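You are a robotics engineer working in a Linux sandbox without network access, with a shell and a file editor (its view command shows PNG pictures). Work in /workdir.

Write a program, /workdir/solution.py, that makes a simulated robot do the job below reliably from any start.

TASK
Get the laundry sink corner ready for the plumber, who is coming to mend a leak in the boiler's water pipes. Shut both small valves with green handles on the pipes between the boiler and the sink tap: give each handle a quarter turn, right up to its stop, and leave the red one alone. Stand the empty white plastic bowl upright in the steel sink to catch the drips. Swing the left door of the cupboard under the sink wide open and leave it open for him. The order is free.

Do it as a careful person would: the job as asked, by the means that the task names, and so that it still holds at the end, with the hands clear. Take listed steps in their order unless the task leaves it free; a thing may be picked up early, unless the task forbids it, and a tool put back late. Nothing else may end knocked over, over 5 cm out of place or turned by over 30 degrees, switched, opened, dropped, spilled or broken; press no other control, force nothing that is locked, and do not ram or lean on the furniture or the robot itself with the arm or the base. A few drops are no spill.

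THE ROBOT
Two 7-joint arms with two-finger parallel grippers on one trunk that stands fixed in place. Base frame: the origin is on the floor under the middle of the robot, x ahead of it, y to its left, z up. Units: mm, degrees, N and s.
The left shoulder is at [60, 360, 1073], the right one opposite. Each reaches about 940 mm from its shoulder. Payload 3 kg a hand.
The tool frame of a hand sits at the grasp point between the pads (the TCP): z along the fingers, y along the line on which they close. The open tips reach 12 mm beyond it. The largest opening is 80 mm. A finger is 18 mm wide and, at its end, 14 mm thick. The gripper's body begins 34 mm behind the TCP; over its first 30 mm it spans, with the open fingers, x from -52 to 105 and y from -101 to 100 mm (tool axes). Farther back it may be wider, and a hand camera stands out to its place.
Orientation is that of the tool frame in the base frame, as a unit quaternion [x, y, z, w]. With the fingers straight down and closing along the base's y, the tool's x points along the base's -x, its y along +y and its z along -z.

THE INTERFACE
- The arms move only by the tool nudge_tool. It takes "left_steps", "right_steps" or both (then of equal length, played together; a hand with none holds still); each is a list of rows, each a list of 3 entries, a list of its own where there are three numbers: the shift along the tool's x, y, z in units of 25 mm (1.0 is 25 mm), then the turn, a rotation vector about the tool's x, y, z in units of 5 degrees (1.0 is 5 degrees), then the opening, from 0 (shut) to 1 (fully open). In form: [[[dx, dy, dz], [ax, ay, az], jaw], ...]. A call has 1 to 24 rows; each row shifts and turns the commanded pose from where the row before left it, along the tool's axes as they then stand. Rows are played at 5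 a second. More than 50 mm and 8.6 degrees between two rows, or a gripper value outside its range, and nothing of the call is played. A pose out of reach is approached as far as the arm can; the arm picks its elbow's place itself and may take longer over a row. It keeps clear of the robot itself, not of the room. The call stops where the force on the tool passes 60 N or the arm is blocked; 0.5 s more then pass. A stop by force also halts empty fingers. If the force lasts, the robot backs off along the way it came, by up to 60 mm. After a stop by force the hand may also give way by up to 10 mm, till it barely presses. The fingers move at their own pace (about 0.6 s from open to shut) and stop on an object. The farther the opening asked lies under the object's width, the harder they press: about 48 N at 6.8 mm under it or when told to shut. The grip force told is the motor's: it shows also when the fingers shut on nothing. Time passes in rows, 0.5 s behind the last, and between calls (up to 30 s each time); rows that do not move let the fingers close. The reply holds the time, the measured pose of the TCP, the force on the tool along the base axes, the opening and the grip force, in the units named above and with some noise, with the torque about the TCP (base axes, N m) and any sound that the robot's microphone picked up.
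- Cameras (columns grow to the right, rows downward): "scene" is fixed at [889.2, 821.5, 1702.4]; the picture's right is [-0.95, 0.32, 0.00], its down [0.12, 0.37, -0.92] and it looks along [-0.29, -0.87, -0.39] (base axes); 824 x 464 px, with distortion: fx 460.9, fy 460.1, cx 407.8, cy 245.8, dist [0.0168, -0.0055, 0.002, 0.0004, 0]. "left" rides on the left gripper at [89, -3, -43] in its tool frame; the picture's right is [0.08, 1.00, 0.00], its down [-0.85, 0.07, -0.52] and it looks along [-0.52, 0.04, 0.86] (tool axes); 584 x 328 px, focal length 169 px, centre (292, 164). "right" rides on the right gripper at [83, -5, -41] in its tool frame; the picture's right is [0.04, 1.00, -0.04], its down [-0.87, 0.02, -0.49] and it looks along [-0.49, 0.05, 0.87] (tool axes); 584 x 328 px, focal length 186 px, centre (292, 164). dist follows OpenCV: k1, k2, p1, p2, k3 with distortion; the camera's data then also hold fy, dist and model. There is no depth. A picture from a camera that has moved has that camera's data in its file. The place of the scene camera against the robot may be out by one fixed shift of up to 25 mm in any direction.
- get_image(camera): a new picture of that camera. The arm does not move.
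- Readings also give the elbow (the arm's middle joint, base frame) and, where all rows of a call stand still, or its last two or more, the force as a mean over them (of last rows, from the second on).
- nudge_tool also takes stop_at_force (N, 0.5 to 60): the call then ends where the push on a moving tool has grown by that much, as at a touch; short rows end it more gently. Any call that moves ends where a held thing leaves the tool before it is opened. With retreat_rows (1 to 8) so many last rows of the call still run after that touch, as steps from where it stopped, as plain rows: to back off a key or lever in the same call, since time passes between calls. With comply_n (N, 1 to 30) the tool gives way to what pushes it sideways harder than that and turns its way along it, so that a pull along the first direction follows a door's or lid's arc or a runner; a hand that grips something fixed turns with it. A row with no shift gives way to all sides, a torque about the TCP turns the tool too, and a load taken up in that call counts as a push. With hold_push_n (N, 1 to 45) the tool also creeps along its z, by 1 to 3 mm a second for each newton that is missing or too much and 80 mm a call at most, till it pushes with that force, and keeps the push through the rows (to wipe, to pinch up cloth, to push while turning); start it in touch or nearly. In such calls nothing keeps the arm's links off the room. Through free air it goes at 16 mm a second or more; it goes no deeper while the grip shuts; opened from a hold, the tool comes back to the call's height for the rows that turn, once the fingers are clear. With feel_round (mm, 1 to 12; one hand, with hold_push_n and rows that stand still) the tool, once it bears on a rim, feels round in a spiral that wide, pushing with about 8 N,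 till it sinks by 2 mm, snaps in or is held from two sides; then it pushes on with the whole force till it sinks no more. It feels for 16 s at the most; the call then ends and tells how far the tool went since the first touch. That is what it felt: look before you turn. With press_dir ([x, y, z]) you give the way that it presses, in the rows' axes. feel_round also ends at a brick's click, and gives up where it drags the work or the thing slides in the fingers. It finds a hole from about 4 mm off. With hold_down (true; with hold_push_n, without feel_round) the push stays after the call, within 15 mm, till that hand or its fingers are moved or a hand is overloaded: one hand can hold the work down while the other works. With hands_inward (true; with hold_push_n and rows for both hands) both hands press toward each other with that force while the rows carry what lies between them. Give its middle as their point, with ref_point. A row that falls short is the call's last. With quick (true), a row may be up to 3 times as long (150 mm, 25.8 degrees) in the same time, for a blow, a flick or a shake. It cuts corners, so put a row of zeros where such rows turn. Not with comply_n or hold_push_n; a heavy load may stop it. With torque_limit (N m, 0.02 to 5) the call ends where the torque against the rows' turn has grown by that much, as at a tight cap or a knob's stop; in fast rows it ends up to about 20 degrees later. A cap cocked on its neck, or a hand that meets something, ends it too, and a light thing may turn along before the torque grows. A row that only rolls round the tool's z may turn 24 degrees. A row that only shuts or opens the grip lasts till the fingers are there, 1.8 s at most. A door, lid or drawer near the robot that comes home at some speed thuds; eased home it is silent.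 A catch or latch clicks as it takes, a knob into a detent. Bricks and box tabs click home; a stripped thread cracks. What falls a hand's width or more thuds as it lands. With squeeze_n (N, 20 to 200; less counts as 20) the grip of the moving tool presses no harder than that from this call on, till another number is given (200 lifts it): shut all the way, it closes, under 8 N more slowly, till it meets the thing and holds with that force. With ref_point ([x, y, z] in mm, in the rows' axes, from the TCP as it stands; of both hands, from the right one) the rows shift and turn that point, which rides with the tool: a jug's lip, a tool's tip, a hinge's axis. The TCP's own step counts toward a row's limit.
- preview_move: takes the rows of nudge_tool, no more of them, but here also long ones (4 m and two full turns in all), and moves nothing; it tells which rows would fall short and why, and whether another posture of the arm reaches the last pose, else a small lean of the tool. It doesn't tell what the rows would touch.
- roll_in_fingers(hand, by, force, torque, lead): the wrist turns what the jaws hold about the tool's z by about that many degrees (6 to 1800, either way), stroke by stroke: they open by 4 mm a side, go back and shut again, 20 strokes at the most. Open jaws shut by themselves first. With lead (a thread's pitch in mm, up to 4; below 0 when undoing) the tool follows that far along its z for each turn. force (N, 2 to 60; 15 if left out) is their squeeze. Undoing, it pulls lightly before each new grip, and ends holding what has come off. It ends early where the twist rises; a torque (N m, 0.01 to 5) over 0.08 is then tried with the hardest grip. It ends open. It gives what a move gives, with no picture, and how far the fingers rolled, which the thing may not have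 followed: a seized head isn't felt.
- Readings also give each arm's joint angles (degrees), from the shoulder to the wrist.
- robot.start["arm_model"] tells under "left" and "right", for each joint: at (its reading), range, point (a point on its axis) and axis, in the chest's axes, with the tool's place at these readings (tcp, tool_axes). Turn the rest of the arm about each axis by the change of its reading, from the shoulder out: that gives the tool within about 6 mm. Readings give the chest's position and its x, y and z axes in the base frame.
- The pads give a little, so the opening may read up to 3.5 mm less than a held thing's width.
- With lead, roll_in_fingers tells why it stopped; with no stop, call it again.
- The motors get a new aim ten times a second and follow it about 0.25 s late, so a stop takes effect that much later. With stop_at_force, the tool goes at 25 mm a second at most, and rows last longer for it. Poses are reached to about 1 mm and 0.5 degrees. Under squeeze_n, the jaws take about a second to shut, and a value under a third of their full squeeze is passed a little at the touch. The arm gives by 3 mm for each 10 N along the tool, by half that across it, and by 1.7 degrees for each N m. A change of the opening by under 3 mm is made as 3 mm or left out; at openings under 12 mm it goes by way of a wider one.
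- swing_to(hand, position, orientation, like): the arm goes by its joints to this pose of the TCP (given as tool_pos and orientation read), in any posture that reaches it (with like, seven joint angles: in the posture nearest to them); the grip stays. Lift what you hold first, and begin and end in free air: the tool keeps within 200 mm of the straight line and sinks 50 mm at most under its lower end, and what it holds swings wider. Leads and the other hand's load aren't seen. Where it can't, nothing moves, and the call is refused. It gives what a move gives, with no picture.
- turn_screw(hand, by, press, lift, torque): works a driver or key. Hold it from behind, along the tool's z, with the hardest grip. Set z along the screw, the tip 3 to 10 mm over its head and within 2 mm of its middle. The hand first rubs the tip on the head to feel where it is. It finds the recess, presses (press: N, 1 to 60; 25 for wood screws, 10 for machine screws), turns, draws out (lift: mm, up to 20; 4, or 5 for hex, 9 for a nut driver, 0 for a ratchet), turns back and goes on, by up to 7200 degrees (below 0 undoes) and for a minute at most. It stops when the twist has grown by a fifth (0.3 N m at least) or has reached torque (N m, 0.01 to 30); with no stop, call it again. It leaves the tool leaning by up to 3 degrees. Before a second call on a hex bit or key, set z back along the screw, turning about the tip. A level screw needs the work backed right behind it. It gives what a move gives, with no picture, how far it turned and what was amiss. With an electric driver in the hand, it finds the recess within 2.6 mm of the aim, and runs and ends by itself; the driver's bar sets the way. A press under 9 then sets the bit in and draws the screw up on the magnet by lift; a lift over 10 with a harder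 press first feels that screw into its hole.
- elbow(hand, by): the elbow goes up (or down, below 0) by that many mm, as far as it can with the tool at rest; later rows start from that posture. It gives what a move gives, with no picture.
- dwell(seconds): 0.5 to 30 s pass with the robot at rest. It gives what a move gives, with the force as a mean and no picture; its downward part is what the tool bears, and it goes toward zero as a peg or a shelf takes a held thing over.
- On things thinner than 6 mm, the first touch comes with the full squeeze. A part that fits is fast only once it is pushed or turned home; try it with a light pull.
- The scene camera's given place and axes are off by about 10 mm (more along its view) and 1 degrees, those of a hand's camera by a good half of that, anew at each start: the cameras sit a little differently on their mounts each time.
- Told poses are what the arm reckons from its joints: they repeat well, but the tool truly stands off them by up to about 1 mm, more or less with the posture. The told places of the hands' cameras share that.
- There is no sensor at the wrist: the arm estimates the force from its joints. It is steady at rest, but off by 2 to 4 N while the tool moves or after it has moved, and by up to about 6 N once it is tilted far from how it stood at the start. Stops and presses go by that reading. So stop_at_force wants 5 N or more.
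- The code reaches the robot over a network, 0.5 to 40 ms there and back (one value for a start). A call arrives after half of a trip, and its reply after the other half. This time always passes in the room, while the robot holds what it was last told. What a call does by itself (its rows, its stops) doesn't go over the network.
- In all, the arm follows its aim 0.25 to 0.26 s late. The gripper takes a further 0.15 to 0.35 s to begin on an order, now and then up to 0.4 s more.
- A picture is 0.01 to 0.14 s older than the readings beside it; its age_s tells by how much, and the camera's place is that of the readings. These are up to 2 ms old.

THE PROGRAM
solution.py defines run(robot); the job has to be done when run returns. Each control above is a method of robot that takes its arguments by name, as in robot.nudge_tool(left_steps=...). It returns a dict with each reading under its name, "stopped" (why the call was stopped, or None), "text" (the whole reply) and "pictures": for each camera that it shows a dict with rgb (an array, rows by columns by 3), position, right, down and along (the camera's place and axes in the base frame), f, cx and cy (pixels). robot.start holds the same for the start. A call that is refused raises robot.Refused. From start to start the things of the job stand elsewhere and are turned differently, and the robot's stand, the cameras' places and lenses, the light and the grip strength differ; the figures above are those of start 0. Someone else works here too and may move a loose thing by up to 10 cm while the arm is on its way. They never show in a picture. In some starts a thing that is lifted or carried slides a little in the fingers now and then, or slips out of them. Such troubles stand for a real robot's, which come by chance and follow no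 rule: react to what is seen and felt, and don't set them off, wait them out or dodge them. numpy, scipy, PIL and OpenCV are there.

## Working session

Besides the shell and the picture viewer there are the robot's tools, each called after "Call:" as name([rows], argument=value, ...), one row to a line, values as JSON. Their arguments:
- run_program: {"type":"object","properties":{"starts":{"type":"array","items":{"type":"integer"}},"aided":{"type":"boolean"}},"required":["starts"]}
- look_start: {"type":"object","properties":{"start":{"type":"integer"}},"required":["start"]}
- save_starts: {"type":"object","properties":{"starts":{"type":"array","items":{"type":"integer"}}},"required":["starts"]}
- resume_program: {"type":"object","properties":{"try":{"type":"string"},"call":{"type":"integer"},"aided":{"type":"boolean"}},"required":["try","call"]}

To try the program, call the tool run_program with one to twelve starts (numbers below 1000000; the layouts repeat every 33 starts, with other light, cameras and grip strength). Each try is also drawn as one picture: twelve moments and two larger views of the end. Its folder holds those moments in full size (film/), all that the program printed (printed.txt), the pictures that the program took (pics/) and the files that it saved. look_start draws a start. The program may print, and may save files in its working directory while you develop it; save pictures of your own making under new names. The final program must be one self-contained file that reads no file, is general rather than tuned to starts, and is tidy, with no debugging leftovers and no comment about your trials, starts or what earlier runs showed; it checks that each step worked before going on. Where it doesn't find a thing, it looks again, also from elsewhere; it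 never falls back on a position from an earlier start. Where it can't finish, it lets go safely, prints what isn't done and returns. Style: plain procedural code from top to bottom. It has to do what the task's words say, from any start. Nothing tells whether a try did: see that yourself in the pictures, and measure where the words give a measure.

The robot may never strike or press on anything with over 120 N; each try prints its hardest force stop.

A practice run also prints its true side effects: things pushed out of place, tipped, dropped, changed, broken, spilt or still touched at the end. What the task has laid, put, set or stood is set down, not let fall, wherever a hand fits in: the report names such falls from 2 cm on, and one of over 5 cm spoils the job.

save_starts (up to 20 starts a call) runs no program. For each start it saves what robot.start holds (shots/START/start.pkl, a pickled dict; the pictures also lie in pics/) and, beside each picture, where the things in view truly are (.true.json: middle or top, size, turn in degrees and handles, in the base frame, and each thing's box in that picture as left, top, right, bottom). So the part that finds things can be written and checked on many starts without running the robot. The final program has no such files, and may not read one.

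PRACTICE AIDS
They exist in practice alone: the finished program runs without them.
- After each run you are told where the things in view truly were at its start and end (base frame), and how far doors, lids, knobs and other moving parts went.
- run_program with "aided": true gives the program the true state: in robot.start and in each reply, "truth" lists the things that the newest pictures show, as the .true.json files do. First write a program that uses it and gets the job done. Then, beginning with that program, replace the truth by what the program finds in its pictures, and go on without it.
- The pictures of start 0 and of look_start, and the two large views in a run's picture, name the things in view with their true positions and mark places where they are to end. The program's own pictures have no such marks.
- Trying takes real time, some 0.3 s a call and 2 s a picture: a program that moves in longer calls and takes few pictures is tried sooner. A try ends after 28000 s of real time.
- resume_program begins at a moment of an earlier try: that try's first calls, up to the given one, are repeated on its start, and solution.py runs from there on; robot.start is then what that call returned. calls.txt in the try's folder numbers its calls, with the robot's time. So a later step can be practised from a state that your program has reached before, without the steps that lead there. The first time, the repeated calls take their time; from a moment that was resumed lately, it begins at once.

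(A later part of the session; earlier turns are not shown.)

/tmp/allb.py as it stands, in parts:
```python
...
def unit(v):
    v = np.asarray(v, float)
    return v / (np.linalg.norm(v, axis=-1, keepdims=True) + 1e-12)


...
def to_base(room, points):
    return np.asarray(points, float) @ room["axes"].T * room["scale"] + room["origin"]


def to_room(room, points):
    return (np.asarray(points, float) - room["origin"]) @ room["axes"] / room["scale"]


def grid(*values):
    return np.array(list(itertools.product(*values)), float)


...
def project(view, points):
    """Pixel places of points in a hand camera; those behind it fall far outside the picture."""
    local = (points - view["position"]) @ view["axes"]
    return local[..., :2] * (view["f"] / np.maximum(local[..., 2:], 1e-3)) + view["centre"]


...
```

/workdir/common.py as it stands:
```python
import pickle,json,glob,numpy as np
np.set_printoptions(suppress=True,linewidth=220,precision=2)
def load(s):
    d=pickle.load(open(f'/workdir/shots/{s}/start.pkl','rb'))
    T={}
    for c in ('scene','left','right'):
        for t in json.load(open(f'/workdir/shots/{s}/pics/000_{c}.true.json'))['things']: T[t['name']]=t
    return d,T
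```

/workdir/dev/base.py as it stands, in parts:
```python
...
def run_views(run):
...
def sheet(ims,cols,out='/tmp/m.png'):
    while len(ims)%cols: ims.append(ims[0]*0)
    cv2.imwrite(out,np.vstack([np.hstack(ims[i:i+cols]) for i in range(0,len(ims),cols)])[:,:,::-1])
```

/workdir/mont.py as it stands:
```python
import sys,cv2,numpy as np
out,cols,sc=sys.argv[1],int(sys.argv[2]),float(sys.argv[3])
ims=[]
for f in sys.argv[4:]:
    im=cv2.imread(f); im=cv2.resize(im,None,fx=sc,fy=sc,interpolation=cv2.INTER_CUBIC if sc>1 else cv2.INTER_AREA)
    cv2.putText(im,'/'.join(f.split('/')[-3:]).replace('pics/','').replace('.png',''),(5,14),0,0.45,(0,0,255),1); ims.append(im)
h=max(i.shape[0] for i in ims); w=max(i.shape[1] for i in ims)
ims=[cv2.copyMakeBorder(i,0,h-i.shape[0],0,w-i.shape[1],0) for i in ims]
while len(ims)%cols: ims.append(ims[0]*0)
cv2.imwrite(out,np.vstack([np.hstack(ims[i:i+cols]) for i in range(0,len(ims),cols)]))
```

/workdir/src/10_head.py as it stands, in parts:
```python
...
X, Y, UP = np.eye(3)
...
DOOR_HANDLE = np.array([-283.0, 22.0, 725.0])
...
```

```bash
cd /workdir && cat src/70_task.py dev/truth_over.py dev/trace.py mk.sh tr.sh
```

```text
# ---------------------------------------------------------------- the job

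def look(job, hand):
    picture = job["robot"].get_image(camera=hand)["pictures"][hand]
    return make_view(picture, pose_of(job, hand)[1] @ job["shift"][hand])


def park(job, hand):
    """Put a hand high in front of its own shoulder, out of the other one's way."""
    shoulder = job["arms"][hand]["shoulder"]
    rest = shoulder + (250, np.sign(shoulder[1]) * 50, 300)
    if np.linalg.norm(pose_of(job, hand)[0] - rest) < 20:
        return True
    strokes = [(0, [(rest, turn(UP, heading) @ axes_from(-UP, -X))]) for heading in range(-90, 91, 45)]
    return begin_stroke(job, hand, plan_strokes(job, hand, strokes)) is not None


def begin_with_best_hand(job, strokes, tries=1000, doors=None):
    """Bring the hand that suits these strokes best to the start of one; gives the hand and its poses."""
    ways = {hand: plan_strokes(job, hand, strokes, tries, doors) for hand in HANDS}
    for hand in sorted((hand for hand in HANDS if ways[hand]), key=lambda hand: ways[hand][0][0]):
        number = begin_stroke(job, hand, ways[hand])
        if number is not None:
            return hand, strokes[number][1]
    return None, None


def valve_strokes(job, hand, centre, axis):
    towards, strokes = np.cross(axis, centre - job["arms"][hand]["shoulder"]), []
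    for lean, side in grid((0, 7, 14), (1, -1)):
        axes = turn(towards, lean) @ axes_from(axis, side * UP)
        poses = [backed_off((centre, axes), distance) for distance in (100, 0)]
        poses += [(centre, axes @ turn(UP, angle)) for angle in (50, 100)]
        strokes.append((lean / 40, poses + [backed_off(poses[-1], 80)]))
    return strokes


def shut_valve(job, name):
    hand, room, valve = "right", job["room"], VALVES[name]
    strokes = valve_strokes(job, hand, to_base(room, valve["at"]), room["axes"] @ valve["axis"])
    number = begin_stroke(job, hand, plan_strokes(job, hand, strokes, 400 if name == "filling valve" else 2000), glide if name == "filling valve" else swing)
    if number is None:
        return False
    axes, views = strokes[number][1][0][1], []
    for distance, options in ((40, {}), (2, {"stop_at_force": 15})):
        views.append(look(job, hand))
        centre = locate_valve(job, valve, views)
        if not follow(job, hand, [backed_off((centre, axes), distance)], jaw=0.4, **options):
            return False
    views.append(look(job, hand))
    set_jaw(job, hand, 0)
    follow(job, hand, [(pose_of(job, hand)[0], pose_of(job, hand)[1] @ turn(UP, 84))], degrees=22)
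    follow(job, hand, [(pose_of(job, hand)[0], pose_of(job, hand)[1] @ turn(UP, 24))], degrees=2, torque_limit=0.4)
    set_jaw(job, hand, 0.4)
    follow(job, hand, [backed_off(pose_of(job, hand), 80)])
    views.append(look(job, hand))
    return True


def rim_grasp(bowl, bearing, side, lean):
    """The pose that pinches the bowl's wall; lean tips the tool outwards, for more reach."""
    outward = turn(UP, bearing) @ X
    along_rim = np.cross(UP, outward)
    down_wall = turn(along_rim, BOWL_FLARE) @ -UP
    return (bowl["rim"] + (bowl["radius"] - 4) * outward + 17 * down_wall,
            axes_from(turn(along_rim, lean) @ down_wall, side * along_rim))


def carry_strokes(job, goal):
    """Ways to take the bowl by its rim and carry it low along the worktop to goal, under its foot."""
    room, bowl = job["room"], job["bowl"]
    heading = np.degrees(np.arctan2(room["axes"][1, 0], room["axes"][0, 0]))
    x, y, _ = to_room(room, bowl["rim"])
    lifted = WORKTOP + 22
    path = [(x, y, lifted), (-180, y, lifted), (-180, max(goal[1], 280), lifted), (*goal[:2], lifted), goal]
    bowls = [{**bowl, "rim": rim} for rim in to_base(room, path + BOWL_HEIGHT * UP)]
    strokes = []
    for last, twist, side, lean in grid(range(0, 360, 15), (-50, -25, 0, 25, 50), (1, -1), (0, 20)):
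        grasp = rim_grasp(bowl, heading + last + twist, side, lean)
        poses = [backed_off(grasp, 90), grasp]
        poses += [rim_grasp(at, heading + last + share * twist, side, share * lean)
                  for at, share in zip(bowls, (1, 1, 0.4, 0, 0))]
        strokes.append((lean / 40 + abs(twist) / 300, poses + [(poses[-1][0] + 100 * UP, poses[-1][1])]))
    return strokes


def look_strokes(target, distance):
    strokes = []
    for bearing, tilt, roll in grid(range(0, 360, 45), (10, 30), range(0, 360, 90)):
        axes = turn(UP, bearing) @ turn(Y, 180 - tilt) @ turn(UP, roll)
        strokes.append((tilt / 100, [backed_off((target, axes), distance)]))
    return strokes


def move_bowl(job):
    room = job["room"]
    hand, _ = begin_with_best_hand(job, look_strokes(to_base(room, (-200, 540, WORKTOP + BOWL_HEIGHT)), 220))
    if not hand:
        return False
    job["bowl"] = find_bowl(job, look(job, hand))
    park(job, hand)
    for _ in range(2):
        for goal in ((0, 0, SINK_FLOOR), (-175, 470, WORKTOP)):
            hand, poses = begin_with_best_hand(job, carry_strokes(job, goal), 6000)
            if hand:
                break
        else:
            return False
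        set_jaw(job, hand, 0.6)
        look(job, hand)
        follow(job, hand, poses[1:2], stop_at_force=12)
        look(job, hand)
        set_jaw(job, hand, 0)
        look(job, hand)
        follow(job, hand, poses[2:3], mm=10)
        look(job, hand)
        follow(job, hand, poses[3:6], mm=20, degrees=4)
        look(job, hand)
        follow(job, hand, [(poses[6][0] - 20 * UP, poses[6][1])], mm=10, stop_at_force=6)
        look(job, hand)
        set_jaw(job, hand, 0.5)
        follow(job, hand, [poses[5] if goal[2] < WORKTOP else poses[7]])
        job["bowl"] = {**job["bowl"], "rim": to_base(room, goal + BOWL_HEIGHT * UP)}
        look(job, hand)
        park(job, hand)
        if goal[2] < WORKTOP:
            return True
    return False


def on_door(room, angle, position, axes):
    frame = door_frame(room, angle)
    return to_base(frame, position), frame["axes"] @ axes


def pull_strokes(room, handle, angles):
    """Ways to pinch the handle and pull; once the catch has let go, the hand may turn on the bar."""
    strokes, shares = [], np.clip((np.array(angles) - angles[0] - 5) / (angles[-1] - angles[0] - 5), 0, 1)
    for yaw, tilt in ((0, 0), (-15, 0), (-15, -12), (-18, -25), (-18, -33)):
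        for pitch, rise, swivel, side in grid((20, 30, 40, 50), (0, 12), (0, 15), (1, -1)):
            poses = [on_door(room, angle, handle, turn(X, tilt) @ turn(UP, yaw + share * swivel)
                             @ turn(Y, min(55, pitch + share * rise)) @ axes_from(X, side * UP))
                     for angle, share in zip(angles, shares)]
            poses[0], poses[-1] = backed_off(poses[0], 50), backed_off(poses[-1], 30)
            strokes.append((-tilt / 40 + (rise + swivel - yaw) / 150, poses))
    return strokes


def push_strokes(room, angles):
    """Ways to dip the shut fingers behind the door's top edge and push it round."""
    strokes = []
    for radius, lean, roll, lag in grid((230, 265, 300), (0, 10, 20), range(0, 360, 45), (0, 0.5, 1)):
        poses = []
        for angle in angles:
            share = (angle - angles[0]) / (angles[-1] - angles[0])
            axes = turn(Y, 180 - lean * (1 - share * lag)) @ turn(UP, roll - lag * (angle - angles[0]))
            behind = DOOR_THICKNESS + np.abs(axes[0]) @ (9, 14, 0) + 8 * (share == 0)
            poses.append(on_door(room, angle, HINGE + (behind, -radius, DOOR_TOP - 7), axes))
        poses[0], poses[-1] = backed_off(poses[0], 60), backed_off(poses[-1], 60)
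        strokes.append(((300 - radius) / 200, poses))
    return strokes


def open_door(job):
    room = job["room"]
    angles = [0, 0, 5, 13, 21, 21]
    hand, poses = begin_with_best_hand(job, pull_strokes(room, DOOR_HANDLE + (0, 0, 6), angles), 8000, angles)
    if not hand:
        return False
    look(job, hand)
    follow(job, hand, [backed_off(poses[1], 25)], jaw=0.45)
    look(job, hand)
    follow(job, hand, poses[1:2], stop_at_force=12)
    look(job, hand)
    set_jaw(job, hand, 0)
    follow(job, hand, poses[2:-1], mm=6, degrees=2)
    x, y, _ = to_room(room, pose_of(job, hand)[0]) - HINGE
    job["door"] = np.degrees(np.arctan2(-x, -y)) - 5.7
    set_jaw(job, hand, 0.45)
    follow(job, hand, [backed_off(pose_of(job, hand), 30)])
    set_jaw(job, hand, 0)
    park(job, hand)
    angles = [job["door"], *np.linspace(job["door"], 100, 8), 100]
    hand, poses = begin_with_best_hand(job, push_strokes(room, angles), 4000, angles)
    if not hand:
        return False
    set_jaw(job, hand, 0)
    look(job, hand)
    follow(job, hand, poses[1:2], stop_at_force=12)
    look(job, hand)
    follow(job, hand, poses[2:-1], mm=15, degrees=3)
    follow(job, hand, poses[-1:])
    job["door"] = 100
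    look(job, hand)
    done = park(job, hand)
    look(job, "left"), look(job, "right")
    return done


def run(robot):
    cv2.setNumThreads(1)
    job = {"robot": robot, "reading": robot.start, "random": np.random.default_rng(0),
           "arms": {hand: make_arm(robot.start, hand) for hand in HANDS}, "jaw": dict.fromkeys(HANDS, 1.0),
           "room": None, "bowl": None, "door": 0.0}
    job["shift"] = {hand: camera_shift(job, hand)[0] for hand in HANDS}
    job["room"] = find_corner(job)
    for name in VALVES:
        print(name, shut_valve(job, name))
    print("park", park(job, "right"), park(job, "left"))
    print("bowl", move_bowl(job))
    print("door", open_door(job))


# ---- development only: truth in place of perception
def room_from_truth(things):
    T = {t['name']: t for t in things}
    M = np.array([[0, 0, 735], [176.2, -53.3, 1349], [161.5, -118.1, 1384.3], [-283.1, 21.9, 724.8], [-254.7, 303, 100.7]], float)
    P = np.array([T['sink']['top'], T['green filling valve']['handles'][0], T['boiler cold inlet valve']['handles'][0],
                  T['left laundry sink door']['handles'][0], T['left laundry sink door']['pivot']], float)
    m, p = M - M.mean(0), P - P.mean(0)
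    yaw = np.arctan2((m[:, 0] * p[:, 1] - m[:, 1] * p[:, 0]).sum(), (m[:, :2] * p[:, :2]).sum())
    R = turn(UP, np.degrees(yaw))
    s = (p * (m @ R.T)).sum() / (m * m).sum()
    return dict(axes=R, scale=s, origin=P.mean(0) - s * R @ M.mean(0))
def find_corner(job): return room_from_truth(job['robot'].start['truth'])
def locate_valve(job, valve, views): return to_base(job['room'], valve['at'])
def find_bowl(job, view):
    b = [t for t in job['robot'].start['truth'] if 'bowl' in t['name']][0]
    return dict(rim=np.array([*b['centre'][:2], b['foot_top_z'][1]]), radius=np.mean(b['size'][:2]) / 2)


# ---- development only: trace of all calls into a file
import json as _json, time as _time
_LOG = []; _REC = []
def _log(*a): _LOG.append(' '.join(str(x) for x in a))
class _Traced:
    def __init__(self, robot): self._r = robot; self.start = robot.start; self.Refused = robot.Refused; self.n = 0
    def __getattr__(self, name):
        def call(**kw):
            hand = kw.get('hand') or kw.get('camera') or ('left' if 'left_steps' in kw else 'right')
            self.n += 1
            try: r = getattr(self._r, name)(**kw)
            except self.Refused as e:
                self.n -= 1; _log(self.n, name, hand, '!!REFUSED', str(e)[:200], np.round(kw.get('like', 0))); raise
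            _REC.append((self.n, name, kw, {k: v for k, v in r.items() if k != 'pictures'}))
            if name == 'get_image':
                _log(self.n, 'image', hand, [t['now'] if 'now' in t else (t['centre'], t['tilt']) for t in r.get('truth', []) if t['name'][:10] in ('green fill', 'boiler col', 'left laund', 'white plas')] or ''); return r
            q = np.array(r[hand + '_joint angles']); ax = Rotation.from_quat(r[hand + '_orientation']).as_matrix()
            extra = ''
            if name == 'swing_to':
                dq = np.abs(q - kw['like']).max(); extra = 'dq %.0f' % dq + (' !!POSTURE' if dq > 15 else '')
            if name == 'nudge_tool':
                extra = '%d rows %s' % (len(kw[hand + '_steps']), {k: v for k, v in kw.items() if 'steps' not in k})
                first = r['text'].split('\n')[0]
                if 'short' in r['text'] or 'reach' in r['text']: extra += ' !!SHORT ' + first[:260]
            for k in r:
                if 'sound' in k or 'heard' in k: extra += ' SOUND %s' % (r[k],)
            _log(self.n, name[:5], hand, 't', r['time'], 'q', np.round(q).astype(int), 'F', r[hand + '_force'], 'Tz %.2f' % (np.array(r[hand + '_wrist_torque']) @ ax[:, 2]),
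                 'gap', r[hand + '_finger_gap'], extra, 'STOP ' + r['stopped'][:110] if r['stopped'] else '',
                 [t['now'] if 'now' in t else (t['centre'], t['tilt']) for t in r.get('truth', []) if name != 'swing_to' and t['name'][:10] in ('green fill', 'boiler col', 'left laund', 'white plas')] or '')
            return r
        return call
def _wrap(name, show):
    f = globals()[name]
    def g(*a, **k):
        t = _time.process_time(); out = f(*a, **k); _log('  >', name, show(a, out), 'cpu %.2f' % (_time.process_time() - t)); return out
    globals()[name] = g
_wrap('plan_strokes', lambda a, o: '%s strokes %d ways %d best %s' % (a[1], len(a[2]), len(o), o and ('%.2f' % o[0][0], int(o[0][1]), 'cost %.2f' % a[2][o[0][1]][0], 'move %.0f' % np.abs(o[0][2] - joints_of(a[0], a[1])).max(), o[0][2].round().astype(int).tolist())))
_wrap('plan_route', lambda a, o: len(o) if o else '!!NONE')
_run = run
def run(robot):
    try: _run(_Traced(robot))
    finally:
        open('trace.txt', 'w').write('\n'.join(_LOG) + '\n')
        if not hasattr(robot, 'fake'): _json.dump(({k: v for k, v in robot.start.items() if k != 'pictures'}, _REC), open('rec.txt', 'w'), default=str)
        for l in [l for l in _LOG if '!!' in l][:4]: print(l[:8], l[l.index('!!'):][:160])
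#!/bin/sh
# usage: mk.sh [extra dev files...]
cd /workdir && cat src/*.py "$@" > solution.py && python3 -m py_compile solution.py && wc -l solution.py
#!/bin/sh
# compact trace
grep -v "plan_route [0-9]" $1/trace.txt | awk '/ swing /&&!/!!|STOP/{next} {print}' | sed -E 's/ +/ /g; s/\[ /[/g; s/stop_at_force/saf/; s/, /,/g; s/ rows \{\}/r/; s/nudge //; s/plan_strokes //' | cut -c1-${2:-190}
```

```bash
cd /workdir && cat dev/base.py dev/fake.py dev/fsum.py dev/diag.py; ls runs; ls runs/014_start0 runs/014_start0/pics | head -80; ./tr.sh runs/014_start0 170
```

```text
import os; os.environ['OPENBLAS_NUM_THREADS']='1'
import sys,glob,time,pickle; sys.path[:0]=['/workdir']
from common import load
src=''.join(open(f).read() for f in sorted(glob.glob('/workdir/src/*.py')))+open('/workdir/dev/truth_over.py').read().split('def find_corner')[0]+open('/workdir/dev/diag.py').read()
open('/tmp/allb.py','w').write(src); exec(compile(src,'/tmp/allb.py','exec'))
cv2.setNumThreads(1)
def mkjob(n, parked=True):
    d,T=load(n); r=dict(d)
    if parked: r['left_joint angles']=[11,-44,0,111,0,113,11]; r['right_joint angles']=[-11,-44,0,111,0,113,-11]
    return dict(reading=r,arms={h:make_arm(d,h) for h in HANDS},random=np.random.default_rng(0),room=room_from_truth(T.values()),bowl=None,door=0.0,T=T)
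import json,re
def run_views(run):
    n=int(run.split('start')[-1]); job=mkjob(n%33,False); V=[]
    if os.path.exists(f'/workdir/shots/{n}'): job=mkjob(n,False); sh={h:camera_shift(job,h)[0] for h in HANDS}
    else: sh={h:np.array(v) for h,v in json.load(open(run+'/shift.txt')).items()}
    for f in sorted(glob.glob(run+'/pics/*.png')):
        k,h=os.path.basename(f)[:-4].split('_')
        if h=='scene': continue
        c=json.load(open(f[:-3]+'json')); c['rgb']=cv2.imread(f)[:,:,::-1]; A=np.column_stack([c['right'],c['down'],c['along']])
        if k=='000': sh[h]=A.T@pose_of(job,h)[1]@sh[h]; continue
        v=make_view(c,A@sh[h]); v['name']=f; v['hand']=h; V.append(v)
    return job,V
def sheet(ims,cols,out='/tmp/m.png'):
    while len(ims)%cols: ims.append(ims[0]*0)
    cv2.imwrite(out,np.vstack([np.hstack(ims[i:i+cols]) for i in range(0,len(ims),cols)])[:,:,::-1])
import os; os.environ['OPENBLAS_NUM_THREADS']='1'
import sys,glob,time; sys.path[:0]=['/workdir']
from common import load
src=''.join(open(f).read() for f in sorted(glob.glob('/workdir/src/*.py'))+['/workdir/dev/truth_over.py','/workdir/dev/trace.py','/workdir/dev/diag.py'])
exec(compile(src,'/tmp/all.py','exec')); open('/tmp/all.py','w').write(src)
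class Fake:
    fake=True
    class Refused(Exception): pass
    def __init__(s,n):
        s.start,T=load(n); s.start['truth']=list(T.values()); s.r=dict(s.start); s.r.pop('truth'); s.r['text']=''
        s.arm={h:make_arm(s.start,h) for h in HANDS}; s.cpu=time.process_time()
    def set(s,h,q,dt):
        _,_,p,R=chain(s.arm[h],q); s.r=dict(s.r); c=time.process_time()
        s.r.update({h+'_joint angles':list(q),h+'_tool_pos':list(p[0]),h+'_orientation':Rotation.from_matrix(R[0]).as_quat(),'time':round(s.r['time']+dt+c-s.cpu,1)}); s.cpu=c
        return s.r
    def swing_to(s,hand,position,orientation,like): return s.set(hand,np.array(like),0.9+np.abs(np.array(like)-s.r[hand+'_joint angles']).max()/55)
    def get_image(s,camera): return s.r
    def nudge_tool(s,**kw):
        h='left' if 'left_steps' in kw else 'right'; q=np.array([s.r[h+'_joint angles']]); p,R=pose_of({'reading':s.r},h)
        for d,w,j in kw[h+'_steps']:
            p=p+R@d*25; R=R@Rotation.from_rotvec(np.radians(w)*5).as_matrix(); q=solve(s.arm[h],q,p[None],R[None],4)[0]
        s.r[h+'_finger_gap']=max(80*j,12)
        return s.set(h,q[0],0.5+0.2*len(kw[h+'_steps']))
os.chdir('/tmp')
for n in (map(int,sys.argv[1].split(',')) if sys.argv[1]!='all' else range(33)):
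    _LOG.clear(); print('== start',n); run(Fake(n))
    for l in _LOG:
        if len(sys.argv)>2 and (sys.argv[2]=='v' or sys.argv[2] in l): print(l[:170])
    open(f'/tmp/fake{n}.txt','w').write('\n'.join(_LOG))
import re,sys
for n in (map(int,sys.argv[1].split(',')) if len(sys.argv)>1 else range(33)):
    out=[]
    for l in open(f'/tmp/fake{n}.txt'):
        m=re.search(r"plan_strokes (\w+) strokes (\d+) ways (\d+) best (?:\('(\S+)', (\d+), 'cost (\S+)', 'move (\d+)')?",l)
        if m and m[2] not in('5','64'): out.append(f"{m[1][0]}{m[2]}:{m[4]}/{m[6][:3]}" if m[4] else f"{m[1][0]}{m[2]}:-")
        if 'NONE' in l: out.append('X')
    t=[l for l in open(f'/tmp/fake{n}.txt') if 'torque_limit' in l]
    print(n,' '.join(out),'t1',t and t[0].split()[4])
def diag(job, hand, strokes, without=None, seeds=60, top=4):
    arm, now, things = job["arms"][hand], joints_of(job, hand), obstacles(job, hand, job["door"], None)
    P = np.array([[pose[0] for pose in poses] for _, poses in strokes]); R = np.array([[pose[1] for pose in poses] for _, poses in strokes])
    which = np.arange(len(strokes)).repeat(max(8, 6000 // len(strokes))); rng = np.random.default_rng(1)
    q = rng.uniform(arm['low'], arm['high'], (len(which), 7)); Q = []; ok = True; M = []
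    for k in range(P.shape[1]):
        q, reached, fr = solve(arm, q, P[which, k], R[which, k], 6 if k else 25); ok = ok & reached; Q.append(q)
        M.append([(np.minimum(q - arm["low"], arm["high"] - q).min(1) ) / 20, (fr - 0.06) / 0.14, (clearances(arm, q, things, NOTHING) / (35, 15)).min(1)])
    M = np.array(M); m = np.where(ok, np.minimum(M.min((0, 1)), 1) + 0.05 * np.minimum(M.min(0), 1).sum(0), -99); seen = []
    print(' diag', hand, 'reached', ok.sum(), 'of', len(ok))
    for n in np.argsort(-m):
        if not ok[n] or len(seen) >= top: break
        if which[n] in seen: continue
        seen.append(which[n]); k = M[:, 2, n].argmin()
        c, r = arm_balls(arm, Q[k][n], NOTHING); mid, ax, hf, ro = things
        g = np.linalg.norm(np.maximum(np.abs(np.einsum('bta,tak->btk', c[0][:, None] - mid, ax)) - hf, 0), axis=2) - ro - r[:, None]; g[:FIXED_BALLS] = 999
        b, t = np.unravel_index(g.argmin(), g.shape)
        print('   stroke', which[n], 'slack/free/clear', M[:, :, n].min(0).round(2), 'at', M[:, :, n].argmin(0), 'q', Q[0][n].round().astype(int), 'ball', (ARM_BALLS[b] if b < len(ARM_BALLS) else HAND_BALLS[b - len(ARM_BALLS)]).astype(int), 'gap %.0f' % g.min(), 'thing', t, to_room(job['room'], mid[t]).round())
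_ps = plan_strokes
def plan_strokes(job, hand, strokes, *a, **k):
    if str(len(strokes)) in os.environ.get('DIAG', '').split(','): diag(job, hand, strokes, None, top=int(os.environ.get('TOP', 4)))
    return _ps(job, hand, strokes, *a, **k)
003_start5
004_start0
004_start2
005_start0
006_start0
007_start0
007_start1
007_start2
007_start3
007_start4
008_start1
008_start5
009_start5
010_start0
012_start0
012_start10
012_start5
013_start0
014_start0
014_start10
014_start5
runs/014_start0:
calls.txt
film
film.png
pics
printed.txt
solution.py
trace.txt

runs/014_start0/pics:
000_left.json
000_left.png
000_right.json
000_right.png
000_scene.json
000_scene.png
002_right.json
002_right.png
004_right.json
004_right.png
007_right.json
007_right.png
014_right.json
014_right.png
022_right.json
022_right.png
024_right.json
024_right.png
027_right.json
027_right.png
034_right.json
034_right.png
049_right.json
049_right.png
061_right.json
061_right.png
064_right.json
064_right.png
066_right.json
066_right.png
068_right.json
068_right.png
072_right.json
072_right.png
075_right.json
075_right.png
078_right.json
078_right.png
093_left.json
093_left.png
095_left.json
095_left.png
098_left.json
098_left.png
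119_left.json
119_left.png
122_left.json
122_left.png
127_left.json
127_left.png
135_left.json
135_left.png
136_right.json
136_right.png
 > right strokes 6 ways 139 best ('0.52',2,'cost 0.17','move 106',[-12,-13,-10,113,-103,59,-75]) cpu 0.10
1 right t 3.6 q [-11 -13 -10 113 -104 59 -76] F [1.2,-1.1,1.7] Tz -0.35 gap 80.1 14 rows {'quick': True} [90.0,90.0,([872.0,-87.0,973.0],0),0.0]
2 image right [90.0,90.0,([872.0,-87.0,973.0],0),0.0]
3 right t 4.7 q [-14 -6 -15 105 -104 52 -76] F [1.2,-1.8,0.3] Tz -0.34 gap 32.2 3r [90.0,90.0,([872.0,-87.0,973.0],0),0.0]
4 image right [90.0,90.0,([872.0,-87.0,973.0],0),0.0]
5 right t 6.8 q [-16 -1 -17 99 -104 47 -75] F [0.9,-1.6,0.7] Tz -0.35 gap 32.2 2 rows {'saf': 15} [90.0,90.0,([872.0,-87.0,973.0],0),0.0]
6 image right [90.0,90.0,([872.0,-87.0,973.0],0),0.0]
7 right t 7.9 q [-16 -1 -17 99 -104 47 -75] F [0.7,-1.8,0.9] Tz -0.38 gap 14.3 1r [90.0,90.0,([872.0,-87.0,973.0],0),0.0]
8 right t 9.2 q [-16 -1 -17 98 -103 48 8] F [8.7,-2.4,6.3] Tz -0.86 gap 14.3 4r [16.3,90.0,([872.0,-87.0,973.0],0),0.0]
9 right t 11.7 q [-16 -1 -17 98 -103 48 24] F [2.9,-3.1,2.6] Tz -0.33 gap 14.0 12 rows {'torque_limit': 0.4} STOP stopped in row 10 (right hand): the torque grew by the a
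10 right t 12.8 q [-16 -1 -17 98 -103 48 24] F [1.9,-1.8,1.1] Tz -0.46 gap 31.8 1r [-0.0,90.0,([872.0,-87.0,973.0],0),0.0]
11 right t 14.1 q [-12 -10 -12 110 -104 58 24] F [-0.4,-3.3,-0.7] Tz -0.31 gap 31.8 4r [-0.0,90.0,([872.0,-87.0,973.0],0),0.0]
12 image right [-0.0,90.0,([872.0,-87.0,973.0],0),0.0]
 > right strokes 6 ways 217 best ('0.69',0,'cost 0.00','move 123',[19,-42,-51,116,-113,22,-98]) cpu 0.38
19 image right [-0.0,90.0,([872.0,-87.0,973.0],0),0.0]
20 right t 22.6 q [24 -27 -62 103 -114 12 -90] F [1.0,-2.2,0.1] Tz -0.42 gap 31.8 3r [-0.0,90.0,([872.0,-87.0,973.0],0),0.0]
21 image right [-0.0,90.0,([872.0,-87.0,973.0],0),0.0]
22 right t 24.7 q [38 -22 -77 95 -112 8 -89] F [0.0,-0.2,0.4] Tz -0.36 gap 31.8 2 rows {'saf': 15} [-0.0,90.0,([872.0,-87.0,973.0],0),0.0]
23 image right [-0.0,90.0,([872.0,-87.0,973.0],0),0.0]
24 right t 25.8 q [38 -22 -77 95 -112 9 -89] F [-0.2,-1.7,0.4] Tz -0.37 gap 13.6 1r [-0.0,90.0,([872.0,-87.0,973.0],0),0.0]
25 right t 27.2 q [48 -44 -70 99 -118 27 -21] F [4.2,-2.5,5.8] Tz -0.78 gap 13.6 4r [-0.0,7.5,([872.0,-87.0,973.0],0),0.0]
26 right t 30.0 q [50 -48 -69 100 -119 29 -8] F [2.2,-1.9,3.0] Tz -0.63 gap 13.6 12 rows {'torque_limit': 0.4} STOP stopped in row 10 (right hand): the torque grew by the
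27 right t 31.1 q [50 -48 -69 100 -119 29 -8] F [1.8,-1.1,2.1] Tz -0.43 gap 31.5 1r [-0.0,-0.0,([872.0,-87.0,973.0],0),0.0]
28 right t 32.4 q [34 -52 -55 115 -118 32 -6] F [3.1,-1.2,-0.8] Tz -0.23 gap 31.5 4r [-0.0,-0.0,([872.0,-87.0,973.0],0),0.0]
29 image right [-0.0,-0.0,([872.0,-87.0,973.0],0),0.0]
 > right strokes 5 ways 819 best ('0.27',3,'cost 0.00','move 95',[54,-55,-24,109,-23,121,-18]) cpu 0.11
 > left strokes 5 ways 814 best ('0.09',2,'cost 0.00','move 38',[-1,-44,-5,111,-3,112,-6]) cpu 0.12
 > left strokes 64 ways 624 best ('0.49',60,'cost 0.30','move 66',[18,16,14,90,5,46,-18]) cpu 0.11
 > right strokes 64 ways 553 best ('0.32',8,'cost 0.10','move 82',[25,28,-10,59,10,84,-29]) cpu 0.11
41 image right [-0.0,-0.0,([872.0,-87.0,973.0],0),0.0]
 > right strokes 5 ways 772 best ('0.20',3,'cost 0.00','move 73',[14,-45,-11,111,-9,113,-42]) cpu 0.12
 > left strokes 480 ways 0 best [] cpu 0.00
 > right strokes 480 ways 584 best ('0.23',328,'cost 0.00','move 77',[-2,32,29,81,-20,57,-73]) cpu 1.40
50 right t 63.5 q [-2 32 28 81 -20 57 -73] F [1.5,1.3,-0.8] Tz -0.20 gap 47.6 1r [-0.0,-0.0,([872.0,-87.0,973.0],0),0.0]
51 image right [-0.0,-0.0,([872.0,-87.0,973.0],0),0.0]
52 right t 67.8 q [1 40 25 79 -23 50 -72] F [-0.1,0.4,-0.2] Tz -0.11 gap 47.6 4 rows {'saf': 12} [-0.0,-0.0,([872.0,-87.0,973.0],0),0.0]
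53 image right [-0.0,-0.0,([872.0,-87.0,973.0],0),0.0]
54 right t 68.9 q [1 41 25 79 -23 50 -72] F [0.6,0.0,1.0] Tz -0.01 gap 3.1 1r [-0.0,-0.0,([874.0,-95.0,980.0],5),0.0]
55 image right [-0.0,-0.0,([874.0,-95.0,980.0],5),0.0]
56 right t 70.1 q [0 39 26 79 -22 52 -72] F [2.9,-0.6,-0.6] Tz -0.00 gap 3.1 3r [-0.0,-0.0,([874.0,-97.0,1008.0],6),0.0]
57 image right [-0.0,-0.0,([874.0,-97.0,1008.0],6),0.0]
58 right t 76.4 q [-17 -23 16 155 18 34 -119] F [0.6,-0.6,-0.5] Tz 0.05 gap 3.1 24r [-0.0,-0.0,([570.0,-362.0,1006.0],6),0.0]
59 right t 79.9 q [-29 -14 -14 146 14 41 -156] F [0.8,0.7,0.4] Tz -0.05 gap 3.1 15r [-0.0,-0.0,([498.0,-643.0,1006.0],6),0.0]
60 image right [-0.0,-0.0,([498.0,-643.0,1006.0],6),0.0]
61 right t 88.7 q [-28 15 -8 145 56 16 -192] F [1.0,-1.0,0.7] Tz -0.07 gap 3.1 22 rows {'saf': 6} STOP stopped in row 22 (right hand): the force on the tool changed by as
62 image right [-0.0,-0.0,([494.0,-642.0,808.0],5),0.0]
63 right t 89.8 q [-28 15 -8 145 56 16 -192] F [1.0,-0.7,0.7] Tz -0.07 gap 40.2 1r [-0.0,-0.0,([497.0,-644.0,807.0],4),0.0]
64 right t 92.0 q [-27 -15 -15 146 12 40 -154] F [2.1,0.1,-0.8] Tz -0.11 gap 40.2 8r [-0.0,-0.0,([497.0,-644.0,807.0],4),0.0]
65 image right [-0.0,-0.0,([497.0,-644.0,807.0],4),0.0]
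 > right strokes 5 ways 752 best ('0.20',4,'cost 0.00','move 73',[-32,-45,9,111,7,113,-113]) cpu 0.10
 > left strokes 160 ways 463 best ('0.54',57,'cost 0.10','move 107',[37,64,42,86,-106,26,80]) cpu 1.05
 > right strokes 160 ways 750 best ('0.73',33,'cost 0.10','move 99',[-17,41,48,164,-92,100,-168]) cpu 1.03
77 image left [-0.0,-0.0,([497.0,-644.0,807.0],4),0.0]
78 left t 112.2 q [39 68 40 80 -105 25 78] F [-0.5,1.3,-0.9] Tz -0.12 gap 36.0 2r [-0.0,-0.0,([497.0,-644.0,807.0],4),0.0]
79 image left [-0.0,-0.0,([497.0,-644.0,807.0],4),0.0]
80 left t 113.7 q [41 72 40 74 -104 24 75] F [-1.3,-0.6,-0.8] Tz -0.21 gap 36.0 2 rows {'saf': 12} [-0.0,-0.0,([497.0,-644.0,807.0],4),0.0]
81 image left [-0.0,-0.0,([497.0,-644.0,807.0],4),0.0]
82 left t 115.1 q [41 72 40 74 -103 24 74] F [-1.8,0.6,-0.2] Tz -0.51 gap 10.8 1r [-0.0,-0.0,([497.0,-644.0,807.0],4),0.0]
83 left t 119.4 q [31 63 38 95 -122 9 78] F [-0.2,-0.3,3.0] Tz -0.26 gap 10.8 19r [-0.0,-0.0,([497.0,-644.0,807.0],4),21.0]
84 left t 120.9 q [31 63 38 95 -122 9 78] F [0.0,-0.2,-1.0] Tz 0.02 gap 35.7 1r [-0.0,-0.0,([497.0,-644.0,807.0],4),21.2]
85 left t 121.8 q [28 58 40 101 -123 10 80] F [-0.5,-0.2,-0.1] Tz -0.07 gap 35.7 2r [-0.0,-0.0,([497.0,-644.0,807.0],4),21.2]
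86 left t 122.9 q [28 58 40 101 -123 10 80] F [-0.6,0.5,0.1] Tz -0.04 gap 0.0 1r [-0.0,-0.0,([497.0,-644.0,807.0],4),21.2]
 > left strokes 5 ways 691 best ('0.39',4,'cost 0.00','move 114',[15,-45,-11,111,-9,113,93]) cpu 0.10
 > left strokes 216 ways 219 best ('0.57',121,'cost 0.17','move 88',[32,43,48,95,-48,41,31]) cpu 0.58
 > right strokes 216 ways 6 best ('1.74',59,'cost 0.35','move 104',[72,-74,-59,171,-72,92,-91]) cpu 0.45
98 left t 140.8 q [33 42 46 96 -46 40 30] F [-0.9,1.9,-1.3] Tz -0.08 gap 0.0 1r [-0.0,-0.0,([497.0,-644.0,807.0],4),21.2]
99 image left [-0.0,-0.0,([497.0,-644.0,807.0],4),21.2]
100 left t 143.8 q [38 49 40 90 -49 37 31] F [-0.6,1.0,-1.8] Tz -0.14 gap 0.0 3 rows {'saf': 12} [-0.0,-0.0,([497.0,-644.0,807.0],4),21.2]
101 image left [-0.0,-0.0,([497.0,-644.0,807.0],4),21.2]
102 left t 149.1 q [-25 35 77 138 -38 38 -20] F [-0.3,-0.2,0.1] Tz 0.02 gap 0.0 24r [-0.0,-0.0,([497.0,-644.0,807.0],4),86.3]
103 left t 150.6 q [-35 37 80 138 -40 45 -32] F [0.5,-0.3,-0.3] Tz -0.01 gap 0.0 5r [-0.0,-0.0,([497.0,-644.0,807.0],4),100.9]
104 left t 151.7 q [-45 37 92 137 -35 52 -35] F [-0.3,-0.6,-0.6] Tz 0.19 gap 0.0 3r [-0.0,-0.0,([497.0,-644.0,807.0],4),100.9]
105 image left [-0.0,-0.0,([497.0,-644.0,807.0],4),100.9]
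 > left strokes 5 ways 737 best ('0.28',2,'cost 0.00','move 83',[-42,-46,13,111,11,114,-28]) cpu 0.11
112 image left [-0.0,-0.0,([497.0,-644.0,807.0],4),100.9]
113 image right [-0.0,-0.0,([497.0,-644.0,807.0],4),100.9]
```

View /workdir/runs/014_start0/film.png

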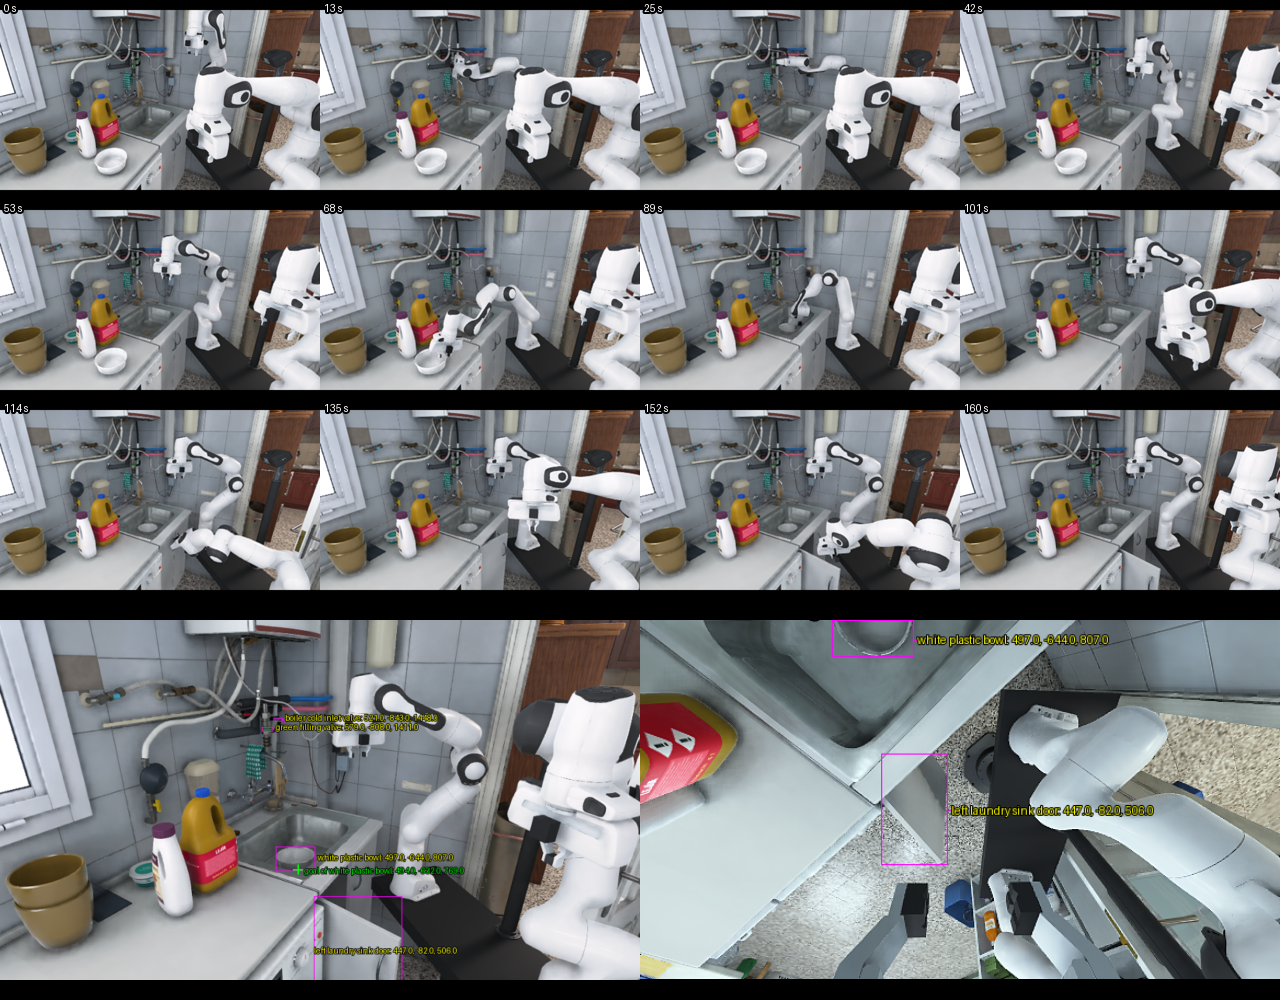

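```bash
cd /workdir && ls runs/014_start5/pics/*.png runs/014_start10/pics/*.png | sed 's/.*start//' | tr '\n' ' '; python3 mont.py /tmp/m.png 3 1.0 runs/014_start0/pics/{093_left,095_left,098_left,119_left,122_left,127_left,135_left,136_right}.png
```

```text
10/pics/000_left.png 10/pics/000_right.png 10/pics/000_scene.png 10/pics/004_right.png 10/pics/006_right.png 10/pics/008_right.png 10/pics/015_right.png 10/pics/033_right.png 10/pics/036_right.png 10/pics/038_right.png 10/pics/045_right.png 10/pics/061_left.png 10/pics/070_right.png 10/pics/073_right.png 10/pics/075_right.png 10/pics/077_right.png 10/pics/081_right.png 10/pics/084_right.png 10/pics/087_right.png 10/pics/113_right.png 10/pics/115_right.png 10/pics/117_right.png 10/pics/138_left.png 10/pics/141_left.png 10/pics/145_left.png 10/pics/152_left.png 10/pics/153_right.png 5/pics/000_left.png 5/pics/000_right.png 5/pics/000_scene.png 5/pics/002_right.png 5/pics/004_right.png 5/pics/007_right.png 5/pics/014_right.png 5/pics/021_right.png 5/pics/023_right.png 5/pics/026_right.png 5/pics/033_right.png 5/pics/048_left.png 5/pics/056_left.png 5/pics/059_left.png 5/pics/061_left.png 5/pics/063_left.png 5/pics/067_left.png 5/pics/070_left.png 5/pics/073_left.png 5/pics/091_right.png 5/pics/093_right.png 5/pics/095_right.png 5/pics/115_right.png 5/pics/118_right.png 5/pics/123_right.png 5/pics/127_left.png 5/pics/128_right.png 
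```

View /tmp/m.png

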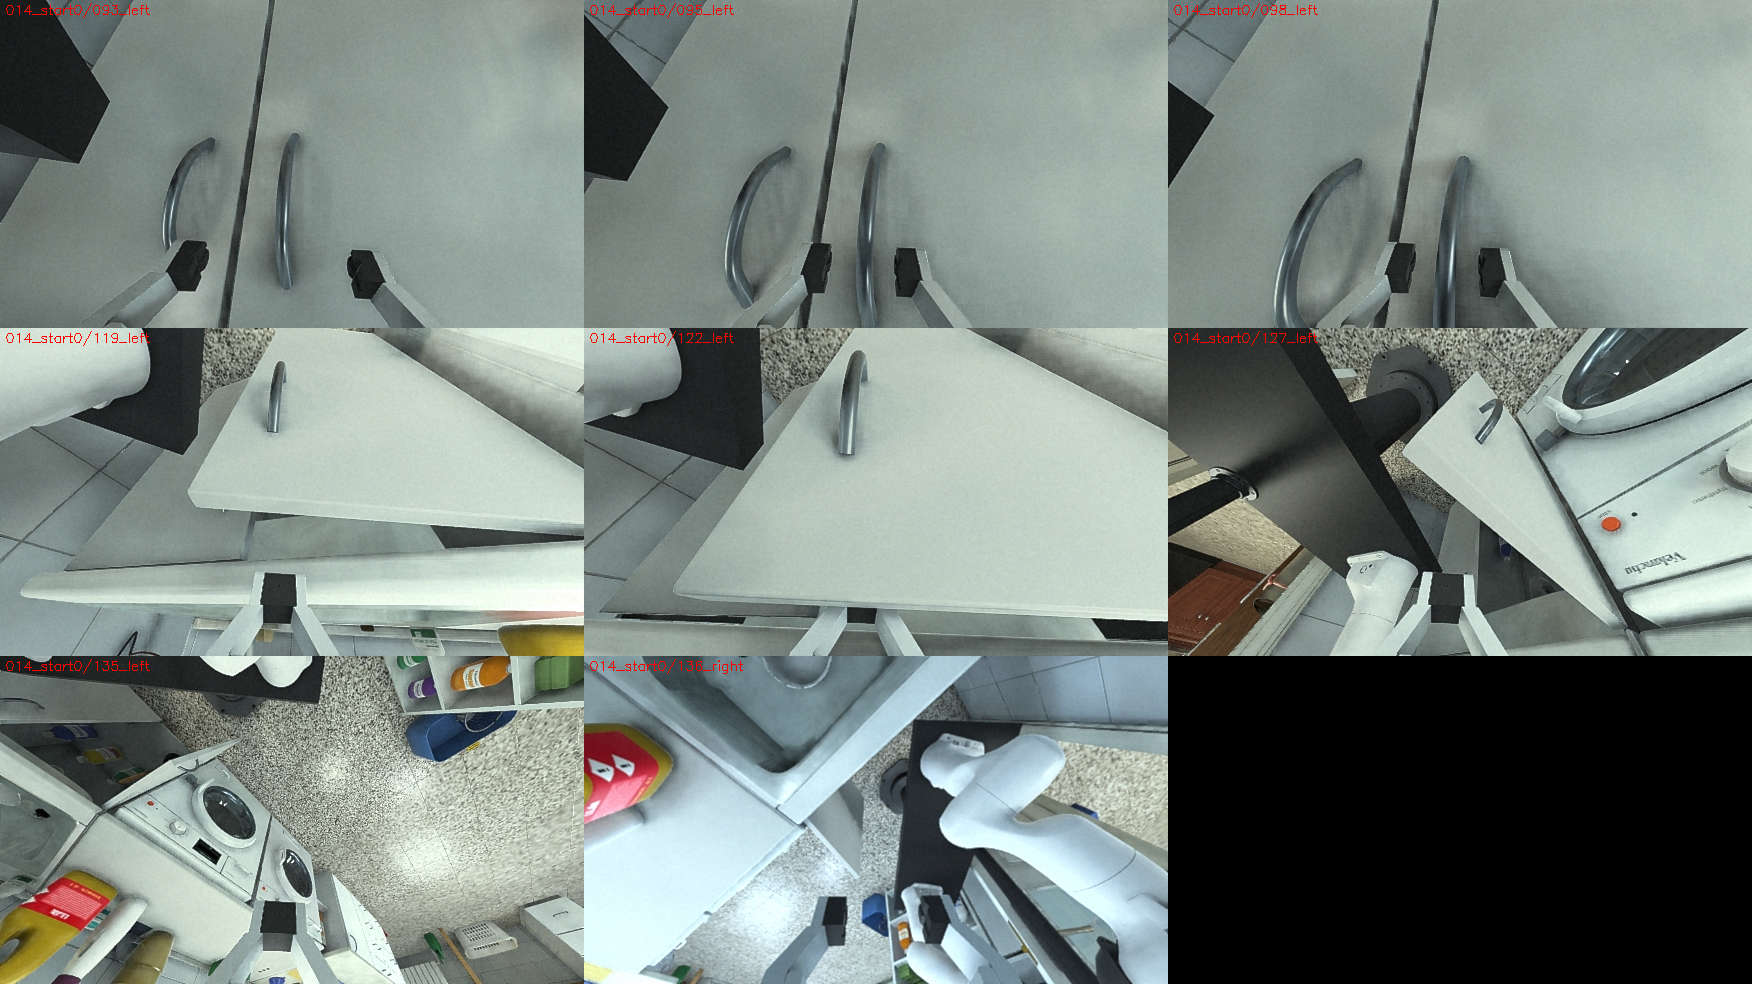

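```bash
cd /workdir && cat >> src/60_find.py <<'EOF'


def handle_in_views(views, room):
    """Where the shut left door's handle is in the corner's frame, by both handles and the gap between them."""
    rise = np.linspace(-56, 56, 13)[:, None]
    bow, slope = DOOR_HANDLE + rise * UP + rise ** 2 / 165 * X, unit(UP + 2 * rise / 165 * X)
    gap, eye = DOOR_HANDLE + 1.8 * rise * UP + (28, -47, 0), to_room(room, views[-1]["position"])
    edges = []
    for middle, along, half in ((bow, slope, 5), (bow - 94 * Y, slope, 5), (gap, UP, 2.5)):
        across = unit(np.cross(along, middle - eye))
        edges += [np.stack(np.broadcast_arrays(middle + side * half * across, along, side * across))
                  for side in (-1, 1)]
    points, along, brighter = np.concatenate(edges, axis=1)
    span = np.arange(-24, 25, 4)
    offset, support = fit_outline(views, lambda tries: (to_base(room, points + tries[:, None]),
                                                        along @ room["axes"].T, brighter @ room["axes"].T),
                                  grid(span, span, span), (4, 4, 4), 2.0, keep=3)
    return DOOR_HANDLE + offset, support
EOF
cat > /tmp/t.py <<'EOF'
exec(open('/workdir/dev/base.py').read())
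ims=[]
_fo=fit_outline
def fit_outline(views,of,*a,**k):
    global PTS
    b,s=_fo(views,of,*a,**k); PTS=of(b[None])[0][0]; return b,s
for run,ks in (('014_start0',(93,95,98)),('014_start5',(91,93,95)),('014_start10',(113,115,117))):
    job,V=run_views('/workdir/runs/'+run); V=[v for v in V if int(os.path.basename(v['name'])[:3]) in ks]
    tr=to_room(job['room'],job['T']['left laundry sink door']['handles'][0])
    for i in range(3):
        t=time.process_time(); h,s=handle_in_views(V[i:i+1],job['room']); dt=time.process_time()-t; h2,s2=handle_in_views(V[:i+1],job['room'])
        print(run,i,(h-tr).round(1),'%.2f'%s,(h2-tr).round(1),'%.2f'%s2,'%.2f'%dt)
        im=V[i]['rgb'].copy()
        for u in project(V[i],PTS): cv2.circle(im,tuple(np.int32(np.round(u))),1,(255,0,0),-1)
        ims.append(im)
sheet(ims,3)
EOF
python3 /tmp/t.py
```

```text
014_start0 0 [-1.7  1.7 -4.8] 0.63 [-1.7  1.7 -4.8] 0.63 0.04
014_start0 1 [-2.3  2.3 -2.2] 0.57 [-2.3  2.1 -3.4] 0.59 0.05
014_start0 2 [  0.1   1.3 -11.2] 0.46 [-1.4  1.9 -5.1] 0.53 0.05
014_start5 0 [-0.1  1.4  4.8] 0.83 [-0.1  1.4  4.8] 0.83 0.05
014_start5 1 [0.8 0.8 4.1] 0.83 [0.6 1.  4.3] 0.83 0.05
014_start5 2 [1.1 0.5 3.9] 0.69 [0.9 0.8 3.7] 0.77 0.04
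014_start10 0 [-2.1  1.1 -2.6] 0.63 [-2.1  1.1 -2.6] 0.63 0.05
014_start10 1 [-2.5  1.5 -4.6] 0.59 [-1.7  1.1 -2.6] 0.61 0.05
014_start10 2 [11.1 -3.3  0.6] 0.52 [-1.5  1.1 -2.6] 0.57 0.04
```

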